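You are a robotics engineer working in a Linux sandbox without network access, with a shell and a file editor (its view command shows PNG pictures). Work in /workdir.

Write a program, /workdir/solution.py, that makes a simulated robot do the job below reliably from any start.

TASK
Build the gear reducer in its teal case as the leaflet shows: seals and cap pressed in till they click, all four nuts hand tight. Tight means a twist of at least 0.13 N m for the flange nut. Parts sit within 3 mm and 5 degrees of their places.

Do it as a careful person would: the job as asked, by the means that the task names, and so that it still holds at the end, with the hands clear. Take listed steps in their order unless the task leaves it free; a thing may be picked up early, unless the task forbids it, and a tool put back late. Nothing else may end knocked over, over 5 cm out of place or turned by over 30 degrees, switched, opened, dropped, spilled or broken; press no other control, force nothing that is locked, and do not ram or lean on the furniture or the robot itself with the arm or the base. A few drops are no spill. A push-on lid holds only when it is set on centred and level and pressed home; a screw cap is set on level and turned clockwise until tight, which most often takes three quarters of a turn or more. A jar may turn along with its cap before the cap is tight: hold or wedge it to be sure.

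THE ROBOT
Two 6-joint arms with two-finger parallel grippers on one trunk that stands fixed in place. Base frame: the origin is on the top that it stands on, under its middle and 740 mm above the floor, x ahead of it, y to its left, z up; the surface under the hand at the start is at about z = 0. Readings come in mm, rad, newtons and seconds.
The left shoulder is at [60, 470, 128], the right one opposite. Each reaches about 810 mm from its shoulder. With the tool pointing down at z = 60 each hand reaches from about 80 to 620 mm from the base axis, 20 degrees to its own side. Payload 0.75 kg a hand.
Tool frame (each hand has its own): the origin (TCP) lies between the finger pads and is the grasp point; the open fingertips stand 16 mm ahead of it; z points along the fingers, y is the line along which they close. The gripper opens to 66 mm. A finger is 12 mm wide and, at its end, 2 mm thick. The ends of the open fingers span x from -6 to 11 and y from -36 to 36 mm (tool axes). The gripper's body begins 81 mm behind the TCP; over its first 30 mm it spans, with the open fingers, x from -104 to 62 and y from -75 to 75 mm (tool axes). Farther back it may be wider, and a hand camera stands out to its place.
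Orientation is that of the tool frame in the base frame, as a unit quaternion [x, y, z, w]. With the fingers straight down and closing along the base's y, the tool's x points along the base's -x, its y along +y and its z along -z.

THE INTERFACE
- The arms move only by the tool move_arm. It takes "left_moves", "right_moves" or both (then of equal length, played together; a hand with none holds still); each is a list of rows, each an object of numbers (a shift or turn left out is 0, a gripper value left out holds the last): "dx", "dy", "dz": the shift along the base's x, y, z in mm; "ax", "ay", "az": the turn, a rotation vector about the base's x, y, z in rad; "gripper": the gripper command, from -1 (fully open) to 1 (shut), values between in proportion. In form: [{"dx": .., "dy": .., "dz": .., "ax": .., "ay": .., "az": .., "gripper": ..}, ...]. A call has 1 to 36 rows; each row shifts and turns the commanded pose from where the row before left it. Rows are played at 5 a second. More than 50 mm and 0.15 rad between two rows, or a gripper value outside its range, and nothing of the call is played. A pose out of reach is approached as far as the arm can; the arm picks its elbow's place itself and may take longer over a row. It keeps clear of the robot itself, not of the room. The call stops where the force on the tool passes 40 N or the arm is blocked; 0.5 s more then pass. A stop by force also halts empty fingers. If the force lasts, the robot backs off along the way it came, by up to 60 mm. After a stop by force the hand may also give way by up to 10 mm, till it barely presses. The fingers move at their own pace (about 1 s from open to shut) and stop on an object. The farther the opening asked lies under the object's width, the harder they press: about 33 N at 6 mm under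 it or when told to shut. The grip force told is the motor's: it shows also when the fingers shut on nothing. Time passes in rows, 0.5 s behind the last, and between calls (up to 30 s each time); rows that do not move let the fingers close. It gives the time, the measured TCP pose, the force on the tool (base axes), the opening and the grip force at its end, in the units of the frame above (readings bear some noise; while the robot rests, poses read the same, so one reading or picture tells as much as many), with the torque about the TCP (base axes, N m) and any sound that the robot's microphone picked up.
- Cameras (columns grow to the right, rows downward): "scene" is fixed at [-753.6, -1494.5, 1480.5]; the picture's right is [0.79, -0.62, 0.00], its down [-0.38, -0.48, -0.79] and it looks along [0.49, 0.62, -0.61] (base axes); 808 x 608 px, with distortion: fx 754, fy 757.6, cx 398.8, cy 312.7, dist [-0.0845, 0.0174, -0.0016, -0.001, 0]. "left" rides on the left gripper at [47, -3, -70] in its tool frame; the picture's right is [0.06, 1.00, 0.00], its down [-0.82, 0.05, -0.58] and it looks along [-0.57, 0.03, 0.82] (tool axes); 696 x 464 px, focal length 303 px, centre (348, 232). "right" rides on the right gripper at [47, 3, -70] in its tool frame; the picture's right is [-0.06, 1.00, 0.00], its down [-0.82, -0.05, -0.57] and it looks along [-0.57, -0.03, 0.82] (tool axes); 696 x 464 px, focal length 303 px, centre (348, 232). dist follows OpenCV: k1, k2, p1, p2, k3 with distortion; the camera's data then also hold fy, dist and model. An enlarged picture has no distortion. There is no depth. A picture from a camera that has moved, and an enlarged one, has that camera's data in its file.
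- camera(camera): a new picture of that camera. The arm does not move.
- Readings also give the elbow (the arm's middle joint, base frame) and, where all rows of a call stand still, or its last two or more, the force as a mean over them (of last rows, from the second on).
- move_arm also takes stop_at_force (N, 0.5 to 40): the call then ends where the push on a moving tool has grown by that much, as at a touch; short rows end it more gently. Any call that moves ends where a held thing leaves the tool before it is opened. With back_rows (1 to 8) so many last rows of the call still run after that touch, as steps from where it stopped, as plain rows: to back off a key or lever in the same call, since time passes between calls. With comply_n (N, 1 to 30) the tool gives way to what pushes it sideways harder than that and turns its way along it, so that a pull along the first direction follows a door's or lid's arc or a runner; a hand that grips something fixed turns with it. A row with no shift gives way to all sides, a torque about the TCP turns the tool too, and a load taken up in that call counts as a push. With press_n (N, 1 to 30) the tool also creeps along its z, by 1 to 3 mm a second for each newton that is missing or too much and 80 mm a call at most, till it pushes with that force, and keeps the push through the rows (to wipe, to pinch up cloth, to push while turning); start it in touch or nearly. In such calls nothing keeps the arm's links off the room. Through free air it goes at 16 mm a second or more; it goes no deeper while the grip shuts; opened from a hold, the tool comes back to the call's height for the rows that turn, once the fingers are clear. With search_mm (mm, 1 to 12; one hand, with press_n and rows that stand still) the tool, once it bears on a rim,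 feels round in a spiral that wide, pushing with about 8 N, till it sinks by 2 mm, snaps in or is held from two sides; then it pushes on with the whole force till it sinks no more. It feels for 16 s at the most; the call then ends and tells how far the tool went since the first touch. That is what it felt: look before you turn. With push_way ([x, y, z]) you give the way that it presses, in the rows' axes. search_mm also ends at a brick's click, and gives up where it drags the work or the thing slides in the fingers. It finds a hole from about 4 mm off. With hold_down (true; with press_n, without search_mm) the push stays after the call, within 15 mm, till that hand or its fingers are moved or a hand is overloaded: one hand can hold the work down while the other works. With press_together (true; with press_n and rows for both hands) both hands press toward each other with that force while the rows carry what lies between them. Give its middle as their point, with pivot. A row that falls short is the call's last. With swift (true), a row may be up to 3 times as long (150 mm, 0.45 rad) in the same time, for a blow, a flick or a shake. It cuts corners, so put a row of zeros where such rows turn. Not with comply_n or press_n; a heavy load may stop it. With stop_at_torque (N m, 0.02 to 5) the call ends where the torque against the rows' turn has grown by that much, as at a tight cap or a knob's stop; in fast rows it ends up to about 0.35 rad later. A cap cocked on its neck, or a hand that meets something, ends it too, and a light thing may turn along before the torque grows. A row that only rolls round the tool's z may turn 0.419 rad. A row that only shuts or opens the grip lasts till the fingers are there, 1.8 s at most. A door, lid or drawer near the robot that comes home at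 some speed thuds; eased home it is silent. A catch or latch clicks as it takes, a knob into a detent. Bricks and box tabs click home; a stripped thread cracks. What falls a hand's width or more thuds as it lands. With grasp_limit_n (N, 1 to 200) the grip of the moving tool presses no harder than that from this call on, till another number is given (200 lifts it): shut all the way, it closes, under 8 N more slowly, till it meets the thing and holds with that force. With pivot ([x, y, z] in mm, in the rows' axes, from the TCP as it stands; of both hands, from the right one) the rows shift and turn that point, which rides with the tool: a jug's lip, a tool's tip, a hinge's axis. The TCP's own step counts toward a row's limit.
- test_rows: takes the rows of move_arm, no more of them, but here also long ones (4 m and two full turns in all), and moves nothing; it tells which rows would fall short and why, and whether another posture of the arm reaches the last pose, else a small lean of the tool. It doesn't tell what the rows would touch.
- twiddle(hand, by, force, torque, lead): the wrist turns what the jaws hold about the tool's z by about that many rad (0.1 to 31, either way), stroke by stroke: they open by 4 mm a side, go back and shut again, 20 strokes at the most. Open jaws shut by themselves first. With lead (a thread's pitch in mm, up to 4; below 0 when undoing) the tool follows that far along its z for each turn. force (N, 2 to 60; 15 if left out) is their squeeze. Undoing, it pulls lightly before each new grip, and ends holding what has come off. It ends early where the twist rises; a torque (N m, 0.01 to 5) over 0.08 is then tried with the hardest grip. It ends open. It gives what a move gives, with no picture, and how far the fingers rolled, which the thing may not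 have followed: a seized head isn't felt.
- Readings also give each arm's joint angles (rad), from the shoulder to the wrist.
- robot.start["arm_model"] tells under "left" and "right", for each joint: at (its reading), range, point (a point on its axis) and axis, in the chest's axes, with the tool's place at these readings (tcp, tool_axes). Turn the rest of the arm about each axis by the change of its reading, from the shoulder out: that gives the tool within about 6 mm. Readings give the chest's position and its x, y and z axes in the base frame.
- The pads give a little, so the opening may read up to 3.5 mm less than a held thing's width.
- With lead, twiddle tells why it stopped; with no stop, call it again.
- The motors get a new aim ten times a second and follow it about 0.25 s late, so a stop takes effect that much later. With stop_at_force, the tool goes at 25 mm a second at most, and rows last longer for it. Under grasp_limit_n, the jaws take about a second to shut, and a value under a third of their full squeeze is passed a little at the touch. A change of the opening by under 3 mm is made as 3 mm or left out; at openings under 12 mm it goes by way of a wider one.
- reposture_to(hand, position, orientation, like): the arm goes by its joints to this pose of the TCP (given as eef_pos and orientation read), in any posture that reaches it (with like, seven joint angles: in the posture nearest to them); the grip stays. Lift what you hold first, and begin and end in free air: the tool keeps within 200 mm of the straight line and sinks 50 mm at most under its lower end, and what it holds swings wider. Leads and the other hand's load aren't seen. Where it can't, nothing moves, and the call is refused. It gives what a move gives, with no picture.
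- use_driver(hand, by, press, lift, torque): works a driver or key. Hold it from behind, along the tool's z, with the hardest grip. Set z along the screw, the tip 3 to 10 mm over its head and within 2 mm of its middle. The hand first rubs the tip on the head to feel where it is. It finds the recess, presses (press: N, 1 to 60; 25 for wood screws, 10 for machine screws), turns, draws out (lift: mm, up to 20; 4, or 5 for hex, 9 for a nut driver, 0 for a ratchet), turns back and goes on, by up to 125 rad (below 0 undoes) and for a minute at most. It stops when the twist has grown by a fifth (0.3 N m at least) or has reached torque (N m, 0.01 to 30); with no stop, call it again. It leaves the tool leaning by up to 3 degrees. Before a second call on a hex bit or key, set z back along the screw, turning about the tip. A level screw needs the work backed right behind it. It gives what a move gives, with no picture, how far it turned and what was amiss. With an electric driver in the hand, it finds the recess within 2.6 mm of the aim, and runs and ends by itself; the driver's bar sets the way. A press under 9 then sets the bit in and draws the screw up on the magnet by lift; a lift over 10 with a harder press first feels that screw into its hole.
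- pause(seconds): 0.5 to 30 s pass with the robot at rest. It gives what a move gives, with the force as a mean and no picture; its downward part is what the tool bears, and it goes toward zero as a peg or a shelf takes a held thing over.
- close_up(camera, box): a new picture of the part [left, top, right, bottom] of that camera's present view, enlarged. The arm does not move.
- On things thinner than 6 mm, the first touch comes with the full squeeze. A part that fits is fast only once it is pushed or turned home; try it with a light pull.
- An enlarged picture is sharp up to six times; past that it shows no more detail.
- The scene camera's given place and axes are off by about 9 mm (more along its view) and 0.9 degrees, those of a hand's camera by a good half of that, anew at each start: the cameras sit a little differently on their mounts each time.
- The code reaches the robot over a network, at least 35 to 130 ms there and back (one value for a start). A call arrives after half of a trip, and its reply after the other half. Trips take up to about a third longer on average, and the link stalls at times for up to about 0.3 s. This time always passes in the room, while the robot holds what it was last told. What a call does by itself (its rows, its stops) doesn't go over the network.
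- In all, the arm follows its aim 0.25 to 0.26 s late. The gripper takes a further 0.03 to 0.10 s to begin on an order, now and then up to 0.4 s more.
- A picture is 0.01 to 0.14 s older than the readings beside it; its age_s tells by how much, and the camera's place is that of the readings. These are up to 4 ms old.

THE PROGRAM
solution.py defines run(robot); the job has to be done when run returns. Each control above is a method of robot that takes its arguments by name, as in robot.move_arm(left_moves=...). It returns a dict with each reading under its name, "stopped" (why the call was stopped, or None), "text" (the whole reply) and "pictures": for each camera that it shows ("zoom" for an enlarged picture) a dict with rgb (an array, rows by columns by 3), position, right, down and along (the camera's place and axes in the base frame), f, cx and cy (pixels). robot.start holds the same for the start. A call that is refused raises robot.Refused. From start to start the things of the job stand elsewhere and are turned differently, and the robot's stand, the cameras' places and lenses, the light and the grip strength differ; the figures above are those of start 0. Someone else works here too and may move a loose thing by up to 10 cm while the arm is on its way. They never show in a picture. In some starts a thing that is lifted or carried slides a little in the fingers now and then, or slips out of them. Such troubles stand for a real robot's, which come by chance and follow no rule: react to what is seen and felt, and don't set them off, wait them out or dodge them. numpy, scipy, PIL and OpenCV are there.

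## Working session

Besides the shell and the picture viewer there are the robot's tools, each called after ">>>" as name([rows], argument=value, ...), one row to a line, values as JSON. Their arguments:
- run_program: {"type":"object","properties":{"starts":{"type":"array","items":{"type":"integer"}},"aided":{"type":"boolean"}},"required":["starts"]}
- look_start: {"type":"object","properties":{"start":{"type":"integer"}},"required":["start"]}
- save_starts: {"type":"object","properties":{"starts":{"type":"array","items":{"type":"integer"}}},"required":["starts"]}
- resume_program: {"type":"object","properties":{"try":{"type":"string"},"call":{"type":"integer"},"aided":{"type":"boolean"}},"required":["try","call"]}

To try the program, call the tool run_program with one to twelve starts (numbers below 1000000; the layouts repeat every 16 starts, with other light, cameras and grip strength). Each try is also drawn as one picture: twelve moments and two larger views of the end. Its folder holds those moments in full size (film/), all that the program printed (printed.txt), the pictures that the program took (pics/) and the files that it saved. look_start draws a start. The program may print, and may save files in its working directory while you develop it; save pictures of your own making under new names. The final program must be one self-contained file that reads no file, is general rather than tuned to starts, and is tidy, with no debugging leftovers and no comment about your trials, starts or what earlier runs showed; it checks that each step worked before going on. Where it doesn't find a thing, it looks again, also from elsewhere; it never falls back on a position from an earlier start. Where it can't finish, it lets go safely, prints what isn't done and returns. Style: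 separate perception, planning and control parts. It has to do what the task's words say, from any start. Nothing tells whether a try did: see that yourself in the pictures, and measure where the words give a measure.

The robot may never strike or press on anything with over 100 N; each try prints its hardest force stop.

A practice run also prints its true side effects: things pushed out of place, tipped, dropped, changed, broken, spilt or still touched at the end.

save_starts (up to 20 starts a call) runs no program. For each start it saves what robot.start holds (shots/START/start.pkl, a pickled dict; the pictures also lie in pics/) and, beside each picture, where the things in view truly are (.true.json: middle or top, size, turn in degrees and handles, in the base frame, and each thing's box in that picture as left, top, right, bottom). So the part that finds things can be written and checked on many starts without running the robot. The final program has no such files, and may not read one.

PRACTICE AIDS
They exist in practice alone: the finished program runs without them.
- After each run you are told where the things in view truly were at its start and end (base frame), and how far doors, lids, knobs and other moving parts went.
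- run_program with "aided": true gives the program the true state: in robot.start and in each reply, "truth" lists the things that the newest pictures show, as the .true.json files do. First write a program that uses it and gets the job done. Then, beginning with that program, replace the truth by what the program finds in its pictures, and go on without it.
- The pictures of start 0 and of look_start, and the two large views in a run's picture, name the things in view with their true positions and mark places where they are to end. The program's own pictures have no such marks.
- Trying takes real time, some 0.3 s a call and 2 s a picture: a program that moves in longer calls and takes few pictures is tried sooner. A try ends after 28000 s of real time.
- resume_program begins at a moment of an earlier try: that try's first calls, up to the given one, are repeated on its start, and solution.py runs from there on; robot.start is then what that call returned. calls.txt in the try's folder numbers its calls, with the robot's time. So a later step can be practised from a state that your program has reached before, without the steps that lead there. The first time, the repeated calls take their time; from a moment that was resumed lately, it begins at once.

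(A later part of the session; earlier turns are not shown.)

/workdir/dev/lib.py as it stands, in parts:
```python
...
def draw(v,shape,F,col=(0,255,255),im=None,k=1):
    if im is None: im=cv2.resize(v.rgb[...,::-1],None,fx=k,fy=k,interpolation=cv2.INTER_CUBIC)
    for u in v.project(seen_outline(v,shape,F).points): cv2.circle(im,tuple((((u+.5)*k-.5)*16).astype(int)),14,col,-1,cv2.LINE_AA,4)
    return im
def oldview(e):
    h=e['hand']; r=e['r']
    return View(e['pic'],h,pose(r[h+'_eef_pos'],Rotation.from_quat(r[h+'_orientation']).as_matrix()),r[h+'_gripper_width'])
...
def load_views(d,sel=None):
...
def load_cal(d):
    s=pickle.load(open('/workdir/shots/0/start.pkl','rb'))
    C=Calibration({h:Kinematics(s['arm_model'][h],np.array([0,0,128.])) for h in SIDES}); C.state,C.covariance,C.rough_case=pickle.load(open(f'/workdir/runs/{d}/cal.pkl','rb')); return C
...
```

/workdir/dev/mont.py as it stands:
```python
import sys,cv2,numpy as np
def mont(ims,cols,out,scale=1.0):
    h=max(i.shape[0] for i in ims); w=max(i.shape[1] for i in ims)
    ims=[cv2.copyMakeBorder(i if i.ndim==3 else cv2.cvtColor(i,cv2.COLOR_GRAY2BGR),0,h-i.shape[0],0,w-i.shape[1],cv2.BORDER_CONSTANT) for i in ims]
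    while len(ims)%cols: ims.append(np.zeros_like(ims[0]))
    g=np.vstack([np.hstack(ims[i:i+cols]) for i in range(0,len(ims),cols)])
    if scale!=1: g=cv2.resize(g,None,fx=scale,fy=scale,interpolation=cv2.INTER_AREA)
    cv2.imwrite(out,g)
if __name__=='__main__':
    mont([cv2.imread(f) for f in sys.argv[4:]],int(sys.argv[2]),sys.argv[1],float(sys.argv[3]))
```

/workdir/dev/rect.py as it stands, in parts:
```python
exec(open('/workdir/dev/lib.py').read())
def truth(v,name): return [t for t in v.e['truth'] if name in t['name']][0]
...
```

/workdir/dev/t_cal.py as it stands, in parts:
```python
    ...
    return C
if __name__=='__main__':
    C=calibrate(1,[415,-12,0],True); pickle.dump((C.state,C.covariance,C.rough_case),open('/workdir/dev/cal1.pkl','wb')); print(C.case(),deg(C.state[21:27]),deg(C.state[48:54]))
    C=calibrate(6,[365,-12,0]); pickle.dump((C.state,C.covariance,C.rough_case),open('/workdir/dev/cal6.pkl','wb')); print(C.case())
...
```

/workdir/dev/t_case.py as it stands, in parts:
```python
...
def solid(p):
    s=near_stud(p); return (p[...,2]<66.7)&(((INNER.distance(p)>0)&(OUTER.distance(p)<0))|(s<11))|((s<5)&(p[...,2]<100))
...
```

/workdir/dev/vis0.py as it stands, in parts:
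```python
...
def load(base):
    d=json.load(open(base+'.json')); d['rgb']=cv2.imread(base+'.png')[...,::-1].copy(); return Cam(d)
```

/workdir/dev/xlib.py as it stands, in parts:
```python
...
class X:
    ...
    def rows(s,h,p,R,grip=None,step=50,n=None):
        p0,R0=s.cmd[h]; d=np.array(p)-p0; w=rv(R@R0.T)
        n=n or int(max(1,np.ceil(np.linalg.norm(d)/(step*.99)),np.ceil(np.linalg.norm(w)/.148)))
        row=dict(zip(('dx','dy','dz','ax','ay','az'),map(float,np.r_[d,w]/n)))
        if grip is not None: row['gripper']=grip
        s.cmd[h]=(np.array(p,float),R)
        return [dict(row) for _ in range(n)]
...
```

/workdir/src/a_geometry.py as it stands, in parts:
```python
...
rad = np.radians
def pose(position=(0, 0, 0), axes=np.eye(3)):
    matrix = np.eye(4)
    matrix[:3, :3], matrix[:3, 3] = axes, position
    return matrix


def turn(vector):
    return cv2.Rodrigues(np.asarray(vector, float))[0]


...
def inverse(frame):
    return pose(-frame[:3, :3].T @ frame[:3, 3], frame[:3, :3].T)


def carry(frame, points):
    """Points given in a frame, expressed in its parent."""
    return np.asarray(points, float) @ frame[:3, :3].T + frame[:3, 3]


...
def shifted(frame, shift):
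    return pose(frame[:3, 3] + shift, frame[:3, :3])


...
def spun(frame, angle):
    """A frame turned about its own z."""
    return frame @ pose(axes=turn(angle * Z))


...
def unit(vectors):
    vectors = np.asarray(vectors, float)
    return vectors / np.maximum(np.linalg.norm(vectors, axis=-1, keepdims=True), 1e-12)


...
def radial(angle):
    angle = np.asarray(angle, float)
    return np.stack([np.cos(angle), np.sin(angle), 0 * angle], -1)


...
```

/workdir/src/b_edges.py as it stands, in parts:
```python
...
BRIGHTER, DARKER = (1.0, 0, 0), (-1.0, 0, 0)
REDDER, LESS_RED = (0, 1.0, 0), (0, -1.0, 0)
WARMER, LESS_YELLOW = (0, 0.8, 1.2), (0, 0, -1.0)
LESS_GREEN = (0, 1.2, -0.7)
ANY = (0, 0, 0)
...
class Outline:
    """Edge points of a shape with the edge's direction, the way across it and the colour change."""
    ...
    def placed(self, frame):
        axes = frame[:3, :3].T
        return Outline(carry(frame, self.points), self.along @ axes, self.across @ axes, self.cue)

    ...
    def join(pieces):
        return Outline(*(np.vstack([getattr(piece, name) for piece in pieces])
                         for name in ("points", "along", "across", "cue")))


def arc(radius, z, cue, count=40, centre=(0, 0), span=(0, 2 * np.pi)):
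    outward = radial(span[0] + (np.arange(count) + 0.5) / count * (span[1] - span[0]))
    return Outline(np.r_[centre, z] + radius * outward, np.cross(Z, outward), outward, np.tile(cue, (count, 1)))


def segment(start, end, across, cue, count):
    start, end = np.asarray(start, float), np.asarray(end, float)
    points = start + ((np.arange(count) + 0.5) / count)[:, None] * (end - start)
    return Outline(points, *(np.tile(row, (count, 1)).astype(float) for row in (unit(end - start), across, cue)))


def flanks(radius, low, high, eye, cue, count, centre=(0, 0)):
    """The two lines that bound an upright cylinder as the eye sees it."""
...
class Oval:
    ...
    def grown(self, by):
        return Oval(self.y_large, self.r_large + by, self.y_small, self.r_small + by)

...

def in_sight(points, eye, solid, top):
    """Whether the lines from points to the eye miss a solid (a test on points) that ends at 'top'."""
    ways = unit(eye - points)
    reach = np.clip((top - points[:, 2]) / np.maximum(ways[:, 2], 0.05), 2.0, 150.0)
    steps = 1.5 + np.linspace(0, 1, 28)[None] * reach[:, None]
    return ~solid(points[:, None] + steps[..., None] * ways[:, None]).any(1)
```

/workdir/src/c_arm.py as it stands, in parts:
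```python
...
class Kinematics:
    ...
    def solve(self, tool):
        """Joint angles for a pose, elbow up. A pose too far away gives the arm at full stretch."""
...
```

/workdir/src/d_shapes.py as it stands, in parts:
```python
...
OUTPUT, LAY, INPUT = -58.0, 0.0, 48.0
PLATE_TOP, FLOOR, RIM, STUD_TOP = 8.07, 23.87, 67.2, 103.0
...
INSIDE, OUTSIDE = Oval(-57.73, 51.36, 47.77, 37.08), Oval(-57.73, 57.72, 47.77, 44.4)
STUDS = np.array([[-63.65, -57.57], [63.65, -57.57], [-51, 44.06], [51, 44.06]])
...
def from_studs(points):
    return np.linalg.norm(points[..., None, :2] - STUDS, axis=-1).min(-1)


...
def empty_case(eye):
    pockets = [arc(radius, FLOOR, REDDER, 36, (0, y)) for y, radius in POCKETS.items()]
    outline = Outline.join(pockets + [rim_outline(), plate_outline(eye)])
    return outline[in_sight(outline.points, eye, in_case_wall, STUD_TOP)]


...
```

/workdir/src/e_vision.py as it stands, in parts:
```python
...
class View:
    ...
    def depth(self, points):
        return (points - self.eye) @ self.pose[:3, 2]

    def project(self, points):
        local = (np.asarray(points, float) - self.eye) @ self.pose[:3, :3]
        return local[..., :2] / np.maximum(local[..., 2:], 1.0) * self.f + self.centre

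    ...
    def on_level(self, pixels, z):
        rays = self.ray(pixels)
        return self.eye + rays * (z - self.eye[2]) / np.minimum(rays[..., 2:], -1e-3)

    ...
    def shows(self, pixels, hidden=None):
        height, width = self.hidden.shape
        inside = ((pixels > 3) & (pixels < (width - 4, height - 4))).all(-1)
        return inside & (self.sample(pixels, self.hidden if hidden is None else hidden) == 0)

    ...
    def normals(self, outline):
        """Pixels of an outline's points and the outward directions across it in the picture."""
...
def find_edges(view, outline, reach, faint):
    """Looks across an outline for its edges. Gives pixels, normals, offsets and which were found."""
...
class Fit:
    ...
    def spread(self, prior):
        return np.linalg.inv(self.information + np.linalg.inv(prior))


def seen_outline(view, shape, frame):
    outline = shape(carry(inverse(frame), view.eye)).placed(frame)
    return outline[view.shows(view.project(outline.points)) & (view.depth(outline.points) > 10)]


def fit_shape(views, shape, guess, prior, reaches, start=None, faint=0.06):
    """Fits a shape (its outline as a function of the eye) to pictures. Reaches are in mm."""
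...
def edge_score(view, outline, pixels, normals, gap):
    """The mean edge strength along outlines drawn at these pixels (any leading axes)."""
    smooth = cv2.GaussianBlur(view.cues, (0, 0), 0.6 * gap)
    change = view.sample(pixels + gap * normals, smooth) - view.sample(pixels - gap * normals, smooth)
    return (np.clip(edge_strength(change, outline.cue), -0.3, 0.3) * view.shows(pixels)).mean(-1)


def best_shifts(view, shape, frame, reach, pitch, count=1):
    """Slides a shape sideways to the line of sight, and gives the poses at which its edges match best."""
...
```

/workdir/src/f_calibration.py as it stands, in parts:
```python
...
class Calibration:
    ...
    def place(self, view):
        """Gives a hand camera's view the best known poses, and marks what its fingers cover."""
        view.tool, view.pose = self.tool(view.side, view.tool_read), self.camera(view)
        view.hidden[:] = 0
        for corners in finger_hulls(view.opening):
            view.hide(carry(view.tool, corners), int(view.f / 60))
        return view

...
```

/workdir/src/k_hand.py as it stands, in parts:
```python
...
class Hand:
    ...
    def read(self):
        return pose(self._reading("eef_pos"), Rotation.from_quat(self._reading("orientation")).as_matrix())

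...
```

View /workdir/pics/a.png

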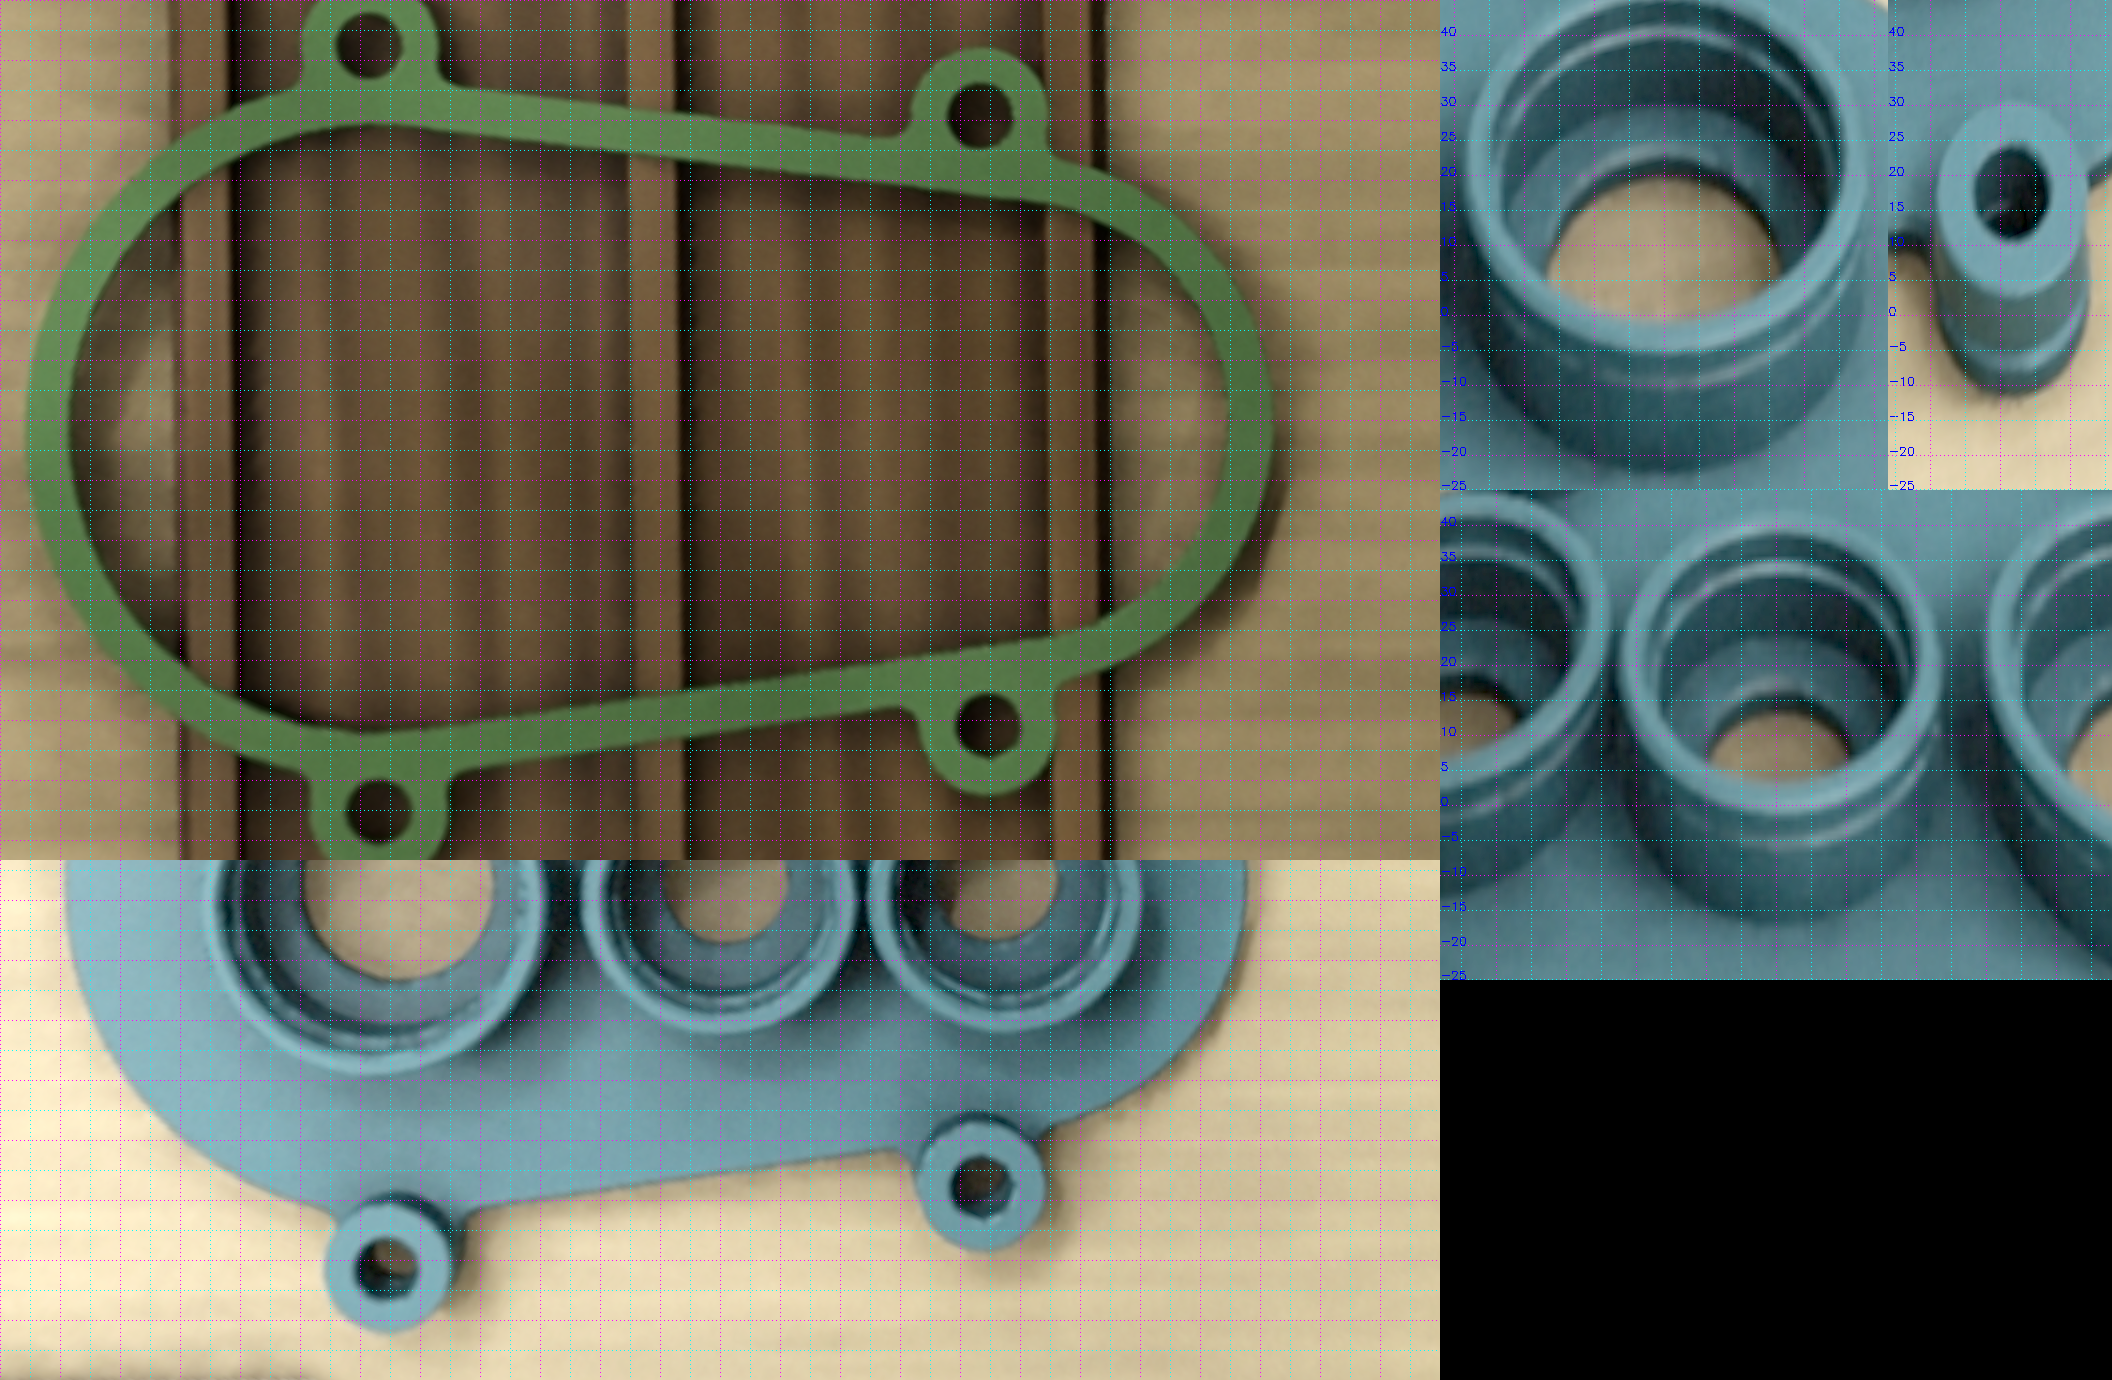

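```bash
cd /workdir; cat > src/d_zparts.py <<'EOF'

# ======================================================================================
# GEOMETRY: the parts
# ======================================================================================


@dataclass
class Tube:
    """An upright piece of a part. A drawn tube's flanks belong to the part's outline."""
    inner: float
    outer: float
    low: float
    high: float
    centre: tuple = (0.0, 0.0)
    drawn: bool = True

    def distance(self, points):
        radius = np.hypot(points[..., 0] - self.centre[0], points[..., 1] - self.centre[1])
        across = np.maximum(radius - self.outer, self.inner - radius if self.inner else -np.inf)
        return from_block(across, np.maximum(points[..., 2] - self.high, self.low - points[..., 2]))


@dataclass
class Grip:
    """Where the pads close on a part: between two heights, on something of this width."""
    width: float
    low: float
    high: float
    aside: float = 0.0          # how far the pads' middle lies off the centre, along their line
    centre: tuple = (0.0, 0.0)
    facings: tuple = ()         # in the part's frame; any will do if none is given
    room: float = 7.0           # the gap on each side before the fingers close
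    force: float = 200.0


@dataclass(eq=False)
class Part:
    """A kind of part. Its frame lies in its underside, on its axis."""
    name: str
    tubes: list
    edges: list
    grips: list
    swatches: list              # (colour, inner radius, outer radius, height, centre) as seen from above
    fold: int = 0               # how often its outline repeats in a turn; 0 if it is round
    tumbles: tuple = ()         # the angles at which it lies when it has fallen over

    def __post_init__(self):
        self.outline = Outline.join(self.edges)
        self.height = max(tube.high for tube in self.tubes)
        self.hull = np.vstack([arc(tube.outer, z, ANY, 24, tube.centre).points
                               for tube in self.tubes for z in (tube.low, tube.high)])
        self.radius = float(np.hypot(*self.hull[:, :2].T).max())

    def distance(self, points):
        return np.min([tube.distance(points) for tube in self.tubes], axis=0)

    def __call__(self, eye):
        """The part's edges that an eye can see."""
        sides = [flanks(tube.outer, tube.low + 1, tube.high - 1, eye, ANY, int(tube.high - tube.low) // 2, tube.centre)
                 for tube in self.tubes if tube.drawn and tube.high - tube.low > 5]
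        outline = Outline.join([self.outline] + sides)
        return outline[in_sight(outline.points, eye, lambda points: self.distance(points) < -0.4)]


def teeth(count, root, tip, z, cue=ANY):
    """The tooth flanks on a gear's face."""
    pieces = []
    for angle in np.arange(count) * 2 * np.pi / count:
        for side in (1, -1):
            pieces.append(segment([root + 0.8, 1.3 * side, z], [tip - 0.5, 0.65 * side, z], side * Y, cue, 2)
                          .placed(pose(axes=turn(angle * Z))))
    return Outline.join(pieces)


def hexagon(across, z):
    sides = [segment([across / 2, -across * 0.25, z], [across / 2, across * 0.25, z], X, ANY, 6)]
    return Outline.join([sides[0].placed(pose(axes=turn(k * np.pi / 3 * Z))) for k in range(6)])


def bearing(name, bore, outer, height):
    inner_ring, outer_ring = bore + 2.55, outer - 2.45
    return Part(name, [Tube(bore, outer, 0, height, drawn=False)],
                [arc(inner_ring, height - 0.1, REDDER), arc(outer_ring, height - 0.1, LESS_RED, 60),
                 arc(outer, height - 1, ANY, 30), arc(bore, height - 1, ANY, 20)],
                [Grip(2 * outer, height - 6, height)],
                [("red", inner_ring + 0.7, outer_ring - 0.7, height), ("not red", 0, bore + 0.5, height),
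                 ("not red", outer, outer + 4, height), ("table", outer + 4, outer + 9, 0)])


def seal(name, bore, outer):
    return Part(name, [Tube(bore, outer, 0, 8)],
                [arc(outer, 7, ANY, 60), arc(outer, 0.8, ANY, 60), arc(bore, 7, ANY, 30), arc(bore, 0.8, ANY, 30)],
                [Grip(2 * outer, 3, 8)],
                [("black", bore + 1.5, outer - 1.5, 8), ("not black", 0, bore - 3, 4), ("table", outer + 4, outer + 9, 0)])


SMALL_BEARING = bearing("small bearing", 7.55, 17.5, 11)
SMALL_BEARING.grips.append(Grip(11.9, 5, 11, aside=11.55, room=2.5))
SMALL_BEARING.grips.append(Grip(11.9, 5, 11, aside=-11.55, room=2.5))
LARGE_BEARING = bearing("large bearing", 12.55, 23.5, 12)
SMALL_SEAL, LARGE_SEAL = seal("small seal", 7.4, 19), seal("large seal", 12.4, 25)

CAP = Part("cap", [Tube(0, 19, 0, 8)], [arc(19, 7, ANY, 60), arc(19, 0.6, LESS_YELLOW, 60)], [Grip(38, 3, 8)],
           [("yellow", 0, 17.5, 8), ("not yellow", 23, 28, 4)])

SLEEVE = Part("sleeve", [Tube(12.7, 16.1, 0, 16.5, drawn=False)],
              [arc(16.1, 15.7, ANY, 60), arc(12.7, 15.7, ANY, 50), arc(16.1, 0.5, ANY, 30)], [Grip(32.2, 6, 16.5)],
              [("dim", 13.2, 15.8, 16), ("not black", 0, 6, 8), ("table", 22, 27, 0)])

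NUT = Part("nut", [Tube(5.2, 10.4, 0, 2.5), Tube(5.2, 8.5, 2.5, 12, drawn=False)],
           [hexagon(16.6, 11.6), arc(5.6, 11.6, BRIGHTER, 30), arc(10.4, 1.8, ANY, 40)],
           [Grip(17, 4, 12, facings=tuple(np.pi / 6 + np.arange(6) * np.pi / 3))],
           [("grey", 5.8, 8.6, 12), ("dim", 0, 3.8, 12), ("table", 15, 20, 0)], fold=6)

KEY_TOP = 34.0
HOLLOW_SHAFT = Part("hollow shaft", [Tube(8, 12.25, 14, 88), Tube(8, 15.5, 11.5, 14), Tube(8, 12.25, 0, 11.5)],
                    [arc(8, 86.8, BRIGHTER, 40), arc(12.25, 86.7, ANY, 50), arc(15.5, 13.4, ANY, 50), arc(12.25, 1, ANY, 30)],
                    [Grip(24.5, 68, 88)],
                    [("grey", 8.8, 11.8, 88), ("dim", 0, 6.5, 88), ("table", 24, 30, 0)], tumbles=(rad(92.5),))

PINION = Part("input pinion",
              [Tube(0, 7.25, 57.5, 104), Tube(0, 10, 48, 57.5), Tube(0, 11.5, 30, 48, drawn=False),
               Tube(0, 10, 10.5, 30), Tube(0, 7.25, 0, 10.5), Tube(14.5, 15.8, 30, 48)],
              [arc(7.25, 102.8, ANY, 30), arc(10, 56.7, ANY, 30), arc(10, 48, ANY, 20), arc(10, 11.2, ANY, 20),
               arc(7.25, 1, ANY, 20), teeth(14, 11.5, 16, 48)],
              [Grip(14.5, 82, 104)],
              [("grey", 0, 6, 104), ("foreign", 9, 15, 46), ("table", 26, 32, 0)], fold=14, tumbles=(rad(98), rad(73)))

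LAYSHAFT = Part("layshaft",
                [Tube(0, 7.25, 57.5, 68), Tube(0, 10, 46, 57.5), Tube(0, 33, 34, 46, drawn=False), Tube(0, 15, 13, 34),
                 Tube(0, 10, 10.5, 13), Tube(0, 7.25, 0, 10.5), Tube(35, 35.8, 34, 46)],
                [arc(7.25, 66.8, ANY, 24), arc(10, 56.7, ANY, 24), arc(27, 46, BRIGHTER, 60), arc(13, 46, ANY, 30),
                 arc(7.25, 1, ANY, 20), teeth(34, 31.3, 35.8, 46)],
                [Grip(20, 47.5, 57.5)],
                [("grey", 14, 30, 46), ("table", 46, 52, 10)], fold=34, tumbles=(rad(50), rad(128)))

KEYWAY = [segment([13, 4 * side, 26], [16, 4 * side, 26], side * Y, BRIGHTER, 6) for side in (1, -1)]
KEYWAY.append(segment([16.2, -3.5, 26], [16.2, 3.5, 26], X, BRIGHTER, 10))
WHEEL = Part("wheel", [Tube(12.6, 19.2, 0, 26, drawn=False), Tube(12.6, 45.5, 0, 11, drawn=False), Tube(36.5, 45.5, 0, 14)],
             [arc(13.1, 26, BRIGHTER, 40, span=(0.4, 2 * np.pi - 0.4)), arc(18.8, 26, DARKER, 50), arc(36.6, 14, BRIGHTER, 80),
              teeth(44, 41.3, 45.5, 14)] + KEYWAY,
             [Grip(38.4, 14.5, 26)],
             [("bronze", 21, 40, 14), ("dim", 0, 8, 26), ("not bronze", 51, 57, 7)], fold=1)

BOSSES = {OUTPUT: (17.0, 25.3, 28.7), LAY: (11.5, 19.3, 22.8), INPUT: (11.5, 19.3, 22.8)}
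EAR_TOP, BOSS_TOP = 16.5, 23.0
PLAIN_SIDE = OUTSIDE.outline(0, ANY)
PLAIN_SIDE = PLAIN_SIDE[from_studs(PLAIN_SIDE.points) > 17]
COVER = Part("cover",
             [Tube(inner, outer, 4, BOSS_TOP, (0, y), drawn=False) for y, (_, inner, outer) in BOSSES.items()]
             + [Tube(5.5, 11, 0, EAR_TOP, tuple(stud), drawn=False) for stud in STUDS]
             + [Tube(BOSSES[y][0], radius, 0, 4, (0, y)) for y, radius in ((OUTPUT, 57.5), (LAY, 50), (INPUT, 44))],
             [arc(radius, BOSS_TOP, cue, 36, (0, y)) for y, (_, inner, outer) in BOSSES.items()
              for radius, cue in ((inner, BRIGHTER), (outer, DARKER))]
             + [arc(radius, EAR_TOP, cue, 16, stud) for stud in STUDS for radius, cue in ((5.5, BRIGHTER), (10.8, ANY))]
             + [PLAIN_SIDE.placed(pose(3.8 * Z))],
             [Grip(45.6, 8, 23, facings=(np.pi / 2, -np.pi / 2), room=6)],
             [("teal", 30, 52, 4, (0, OUTPUT)), ("teal", 24, 40, 4, (0, INPUT))]
             + [("teal", 6, 10, 16, tuple(stud)) for stud in STUDS]
             + [("not teal", 0, 10, 4, centre) for centre in ((0, -132), (0, 108), (68, -8), (-68, -8))], fold=1)

MORE_GREEN = tuple(-np.array(LESS_GREEN))
BAND = np.array([radial(OUTSIDE.taper)[:2] * 47.6 + (0, 14)]) * [[1, 1], [-1, 1]]
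GASKET = Part("gasket",
              [Tube(5.6, 11.3, 0, 2, tuple(stud)) for stud in STUDS]
              + [Tube(INSIDE.r_large, OUTSIDE.r_large, 0, 2, (0, OUTPUT)), Tube(INSIDE.r_small, OUTSIDE.r_small, 0, 2, (0, INPUT))],
              [OUTSIDE.outline(1, LESS_GREEN)[from_studs(OUTSIDE.outline(1, ANY).points) > 17], INSIDE.outline(1, MORE_GREEN)]
              + [arc(5.6, 1, MORE_GREEN, 16, stud) for stud in STUDS],
              [Grip(7, -2.5, 2, centre=(side * 45.0, 14.0), room=8, force=20,
                    facings=(side * OUTSIDE.taper + np.pi / 2, side * OUTSIDE.taper - np.pi / 2)) for side in (1, -1)],
              [("green", 0, 3, 2, tuple(point)) for point in OUTSIDE.grown(-3.3).outline(0, ANY, 6).points[:, :2]]
              + [("green", 6, 10, 2, tuple(stud)) for stud in STUDS] + [("not green", 0, 30, 2)], fold=1)
EOF
sed -i '/^BAND = /d' src/d_zparts.py
python3 - <<'EOF'
p='/workdir/src/b_edges.py'; s=open(p).read()
a=s.index('def in_sight')
s=s[:a]+'''def from_block(across, along):
    """The signed distance from a prism, given those from its side and from its ends."""
    return np.hypot(np.maximum(across, 0), np.maximum(along, 0)) + np.minimum(np.maximum(across, along), 0)


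SIGHT_STEPS = np.cumsum(1.5 * 1.07 ** np.arange(27))


def in_sight(points, eye, solid):
    """Whether the lines from points to the eye miss a solid, given as a test on points."""
    return ~solid(points[:, None] + SIGHT_STEPS[:, None] * unit(eye - points)[:, None]).any(1)
'''
open(p,'w').write(s)
p='/workdir/src/d_shapes.py'; s=open(p).read()
s=s.replace('in_case_wall, STUD_TOP)','in_case_wall)')
open(p,'w').write(s)
EOF
cat > dev/refine.py <<'EOF'
exec(open('/workdir/dev/lib.py').read())
def spin_search(v,part,F,n):
    if not part.fold: return F
    best=[]
    for a in np.arange(n)/n*2*np.pi/part.fold:
        o=seen_outline(v,part,spun(F,a)); px,nn=v.normals(o); best.append((float(edge_score(v,o,px,nn,1.5)),a))
    return spun(F,max(best)[1])
def locate(v,part,c,yaw=None,z=0):
    F=pose([c[0],c[1],z],turn(Z*(yaw or 0))); fits=[]
    for S in best_shifts(v,part,F,9,.8,3):
        k=part.height*.7*Z; S=shifted(F,v.on_level(v.project(S[:3,3]+k),z+k[2])-k-F[:3,3])
        if yaw is None: S=spin_search(v,part,S,8)
        fits.append(fit_shape(v,part,S,spread(3,.3,1,5),[1.5,1,.8,.6,.5]))
    return max(fits,key=lambda f:f.matched)
def refine(part,items,fixed=()):
    """least squares for (dr,dz) of each edge element, with free poses under a prior"""
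    n=len(part.edges); rows=[];rhs=[];N=2*n+6*len(items)
    for i,(v,F) in enumerate(items):
        eye=carry(inverse(F),v.eye)
        for j,e in enumerate(part.edges):
            o=e[in_sight(e.points,eye,lambda p:part.distance(p)<-.4)].placed(F); o=o[v.shows(v.project(o.points))] if len(o) else o
            if len(o)<3: continue
            sc=v.f/np.median(v.depth(o.points)); px,nn,off,ok=find_edges(v,o,max(2,1.0*sc),.08)
            g=np.c_[nn,-(nn*(px-v.centre)/v.f).sum(1)]@v.pose[:3,:3].T
            A=np.zeros((len(o),N)); A[:,2*j]=(g*o.across).sum(1); A[:,2*j+1]=g@F[:3,2]; A[:,2*n+6*i:2*n+6*i+6]=np.c_[g,np.cross(o.points-F[:3,3],g)]
            rows.append(A[ok]); rhs.append(off[ok]/sc)
    A=np.vstack(rows); b=np.concatenate(rhs); P=np.r_[np.tile([1,1.],n),np.tile([3,3,.7,rad(.3),rad(.3),.1],len(items))]
    for j in fixed: P[j]=.01
    x=np.zeros(N)
    for s in(.6,.4,.3,.2,.2,.15,.15):
        w=1/(1+((b-A@x)/s)**2)**2/.3**2; H=A.T@(A*w[:,None])+np.diag(P**-2.); x=np.linalg.solve(H,A.T@(w*b))
    sd=np.sqrt(np.diag(np.linalg.inv(H)))
    for j,e in enumerate(part.edges):
        m=A[:,2*j]!=0; c=e.points.mean(0)
        if m.any(): print(f'   el{j} r~{np.hypot(*(e.points[:,:2]-(c[:2] if part.name in("cover","gasket") else 0)).T).mean():.2f} z {c[2]:.1f}: dr {x[2*j]:+.2f}({sd[2*j]:.2f}) dz {x[2*j+1]:+.2f}({sd[2*j+1]:.2f}) inl {(abs(b-A@x)[m]<.2).mean():.2f} n{m.sum()}')
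if __name__=='__main__':
    names={'hollow':HOLLOW_SHAFT,'input':PINION,'laysh':LAYSHAFT,'bronze':WHEEL,'green':GASKET,'gear case':COVER}
    items={}
    for s in(0,3,12):
        for v in load_views(f'010_start{s}',lambda e:e['n']>26):
            for k,p in names.items():
                if v.e['tag'].startswith(k):
                    t=[t for t in v.e['truth'] if t['name']==v.e['tag']][0]
                    if t['tilt']>5: continue
                    c=np.array(t['centre']); yaw=None
                    if p in(GASKET,COVER): c=c+[0,12,0]; yaw=0.
                    if p is WHEEL: yaw=rad(t['yaw']-90)
                    f=locate(v,p,c,yaw,z=10 if p is GASKET else 4 if (s,k)==(12,'laysh') else 0); items.setdefault(p,[]).append((v,f.pose,f.share))
    D=pickle.load(open('/workdir/runs/006_start1/log.pkl','rb')); C=load_cal('010_start0'); C.state,C.covariance,C.rough_case=pickle.load(open('/workdir/dev/cal1.pkl','rb'))
    for e in D['log']:
        k=e['tag'].split('_')
        if len(k)==2 and k[0] in('lb','sb','sseal','lseal','cap','sleeve'):
            p,c={'lb':(LARGE_BEARING,[301,-191]),'sb':(SMALL_BEARING,[221,-326]),'sseal':(SMALL_SEAL,[301,-258]),'lseal':(LARGE_SEAL,[421,-314]),'cap':(CAP,[397,-194]),'sleeve':(SLEEVE,[236,-56])}[k[0]]
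            v=C.place(oldview(e)); f=locate(v,p,c); items.setdefault(p,[]).append((v,f.pose,f.share))
    v=load_views('010_start3',lambda e:e['n']==31)[0]; f=locate(v,NUT,[65,165.5]); items[NUT]=[(v,f.pose,f.share)]
    ims=[]
    for p,L in items.items():
        print(p.name,[round(x[2],2) for x in L]); refine(p,[x[:2] for x in L if x[2]>.25]); ims.append(draw(L[-1][0],p,L[-1][1],(255,0,255)))
    mont(ims,4,'/workdir/pics/a.png',.7)
EOF
rm pics/a.png; python3 dev/refine.py
```

```text
wheel [0.65, 0.64, 0.5]
   el0 r~13.10 z 26.0: dr +0.03(0.06) dz +0.12(0.78) inl 1.00 n120
   el1 r~18.80 z 26.0: dr -0.09(0.07) dz -0.16(0.72) inl 1.00 n150
   el2 r~36.60 z 14.0: dr +0.09(0.12) dz -0.40(0.71) inl 1.00 n240
   el3 r~43.56 z 14.0: dr +0.43(0.05) dz +0.28(0.75) inl 0.59 n287
   el4 r~15.04 z 26.0: dr +0.03(0.09) dz +0.15(0.98) inl 1.00 n18
   el5 r~15.04 z 26.0: dr +0.02(0.08) dz -0.13(0.97) inl 1.00 n18
   el6 r~16.32 z 26.0: dr +0.06(0.08) dz +0.17(0.98) inl 1.00 n30
gasket [0.37, 0.49, 0.58]
   el0 r~83.73 z 1.0: dr +0.25(0.13) dz +0.35(0.56) inl 0.65 n184
   el1 r~75.22 z 1.0: dr -0.16(0.11) dz -0.38(0.52) inl 0.59 n265
   el2 r~5.60 z 1.0: dr -0.06(0.16) dz +0.05(0.79) inl 0.39 n23
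   el3 r~5.60 z 1.0: dr -0.34(0.11) dz +0.37(0.60) inl 0.50 n28
   el4 r~5.60 z 1.0: dr -0.48(0.10) dz -0.11(0.61) inl 0.52 n31
   el5 r~5.60 z 1.0: dr -0.53(0.12) dz +0.03(0.54) inl 0.37 n30
cover [0.74, 0.57, 0.73, 0.68, 0.75, 0.67]
   el0 r~25.30 z 23.0: dr +0.24(0.05) dz +0.51(0.24) inl 0.50 n173
   el1 r~28.70 z 23.0: dr +0.03(0.05) dz -0.11(0.26) inl 0.45 n168
   el2 r~19.30 z 23.0: dr +0.09(0.04) dz -0.19(0.21) inl 0.57 n211
   el3 r~22.80 z 23.0: dr +0.02(0.04) dz -0.18(0.21) inl 0.60 n211
   el4 r~19.30 z 23.0: dr +0.13(0.05) dz -0.45(0.22) inl 0.63 n210
   el5 r~22.80 z 23.0: dr +0.09(0.04) dz -0.25(0.22) inl 0.57 n210
   el6 r~5.50 z 16.5: dr -0.06(0.05) dz -0.16(0.27) inl 0.67 n96
   el7 r~10.80 z 16.5: dr +0.17(0.06) dz -0.49(0.26) inl 0.51 n92
   el8 r~5.50 z 16.5: dr -0.22(0.05) dz +0.38(0.26) inl 0.71 n96
   el9 r~10.80 z 16.5: dr +0.03(0.05) dz -0.05(0.25) inl 0.71 n96
   el10 r~5.50 z 16.5: dr -0.10(0.05) dz -0.37(0.26) inl 0.70 n96
   el11 r~10.80 z 16.5: dr +0.13(0.05) dz -0.54(0.26) inl 0.64 n95
   el12 r~5.50 z 16.5: dr -0.18(0.06) dz -0.46(0.25) inl 0.61 n96
   el13 r~10.80 z 16.5: dr +0.08(0.06) dz -0.87(0.23) inl 0.68 n94
   el14 r~83.73 z 3.8: dr +0.19(0.05) dz -0.63(0.22) inl 0.34 n330
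hollow shaft [0.81, 0.86, 0.97, 0.81, 0.82, 0.84, 0.95, 0.81]
   el0 r~8.00 z 86.8: dr -0.16(0.03) dz -0.06(0.37) inl 0.83 n320
   el1 r~12.25 z 86.7: dr +0.04(0.04) dz +0.12(0.37) inl 0.80 n319
   el2 r~15.50 z 13.4: dr -0.09(0.06) dz -0.03(0.54) inl 0.79 n261
   el3 r~12.25 z 1.0: dr -0.03(0.10) dz +0.01(0.58) inl 0.80 n95
input pinion [0.74, 0.69, 0.47, 0.64, 0.63, 0.49, 0.65, 0.52, 0.66, 0.69, 0.62, 0.69, 0.75, 0.76]
   el0 r~7.25 z 102.8: dr +0.02(0.03) dz +0.46(0.28) inl 0.78 n321
   el1 r~10.00 z 56.7: dr -0.01(0.04) dz -0.00(0.35) inl 0.68 n301
   el2 r~10.00 z 48.0: dr +0.00(0.06) dz -0.10(0.37) inl 0.80 n157
   el3 r~10.00 z 11.2: dr +0.08(0.11) dz -0.31(0.46) inl 0.86 n77
   el4 r~7.25 z 1.0: dr +0.09(0.10) dz +0.32(0.48) inl 0.77 n77
   el5 r~13.94 z 48.0: dr +0.11(0.03) dz -0.12(0.37) inl 0.36 n504
layshaft [0.5, 0.6, 0.51, 0.58, 0.67, 0.41, 0.55, 0.72, 0.57]
   el0 r~7.25 z 66.8: dr +0.05(0.07) dz +0.22(0.42) inl 0.32 n125
   el1 r~10.00 z 56.7: dr -0.32(0.06) dz +0.75(0.38) inl 0.46 n123
   el2 r~27.00 z 46.0: dr -0.00(0.07) dz -0.30(0.38) inl 0.93 n450
   el3 r~13.00 z 46.0: dr +0.02(0.05) dz +0.03(0.39) inl 0.88 n188
   el4 r~7.25 z 1.0: dr +0.13(0.30) dz +0.04(0.62) inl 0.29 n21
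   el5 r~33.71 z 46.0: dr +0.31(0.02) dz -0.33(0.38) inl 0.82 n1172
sleeve [0.87, 0.88]
   el0 r~16.10 z 15.7: dr -0.07(0.09) dz +0.11(0.54) inl 0.92 n120
   el1 r~12.70 z 15.7: dr +0.03(0.08) dz +0.10(0.54) inl 0.94 n100
   el2 r~16.10 z 0.5: dr -0.04(0.15) dz -0.21(0.60) inl 0.85 n27
small seal [0.87, 0.67]
   el0 r~19.00 z 7.0: dr -0.01(0.09) dz +0.03(0.48) inl 0.93 n120
   el1 r~19.00 z 0.8: dr +0.01(0.11) dz +0.14(0.51) inl 0.93 n61
   el2 r~7.40 z 7.0: dr +0.22(0.06) dz +0.02(0.49) inl 0.92 n60
   el3 r~7.40 z 0.8: dr +0.32(0.14) dz -0.12(0.53) inl 1.00 n27
large seal [0.87, 0.69]
   el0 r~25.00 z 7.0: dr +0.01(0.11) dz +0.02(0.48) inl 0.97 n120
   el1 r~25.00 z 0.8: dr +0.01(0.14) dz +0.07(0.52) inl 0.79 n58
   el2 r~12.40 z 7.0: dr +0.22(0.07) dz -0.00(0.48) inl 0.93 n60
   el3 r~12.40 z 0.8: dr +0.32(0.15) dz -0.06(0.53) inl 0.87 n30
cap [0.92, 0.9]
   el0 r~19.00 z 7.0: dr +0.07(0.11) dz -0.21(0.66) inl 0.92 n120
   el1 r~19.00 z 0.6: dr +0.05(0.13) dz +0.29(0.69) inl 0.82 n61
small bearing [0.75]
   el0 r~10.10 z 10.9: dr -0.03(0.09) dz -0.27(0.52) inl 1.00 n40
   el1 r~15.05 z 10.9: dr +0.05(0.11) dz -0.45(0.51) inl 0.93 n60
   el2 r~17.50 z 10.0: dr +0.05(0.14) dz +0.29(0.53) inl 0.63 n30
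   el3 r~7.55 z 10.0: dr +0.12(0.10) dz +0.45(0.53) inl 0.85 n20
large bearing [0.46, 0.48]
   el0 r~15.10 z 11.9: dr +0.15(0.08) dz -0.37(0.49) inl 0.91 n80
   el1 r~21.05 z 11.9: dr -0.41(0.10) dz -0.46(0.49) inl 0.83 n104
   el2 r~23.50 z 11.0: dr -0.09(0.12) dz +0.41(0.49) inl 0.80 n60
   el3 r~12.55 z 11.0: dr -0.06(0.10) dz +0.52(0.50) inl 0.78 n40
nut [0.67]
   el0 r~8.63 z 11.6: dr -0.11(0.11) dz +0.35(0.96) inl 0.67 n36
   el1 r~5.60 z 11.6: dr +0.33(0.08) dz -0.30(0.93) inl 0.83 n30
   el2 r~10.40 z 1.8: dr +0.18(0.06) dz -0.04(0.93) inl 1.00 n40
```

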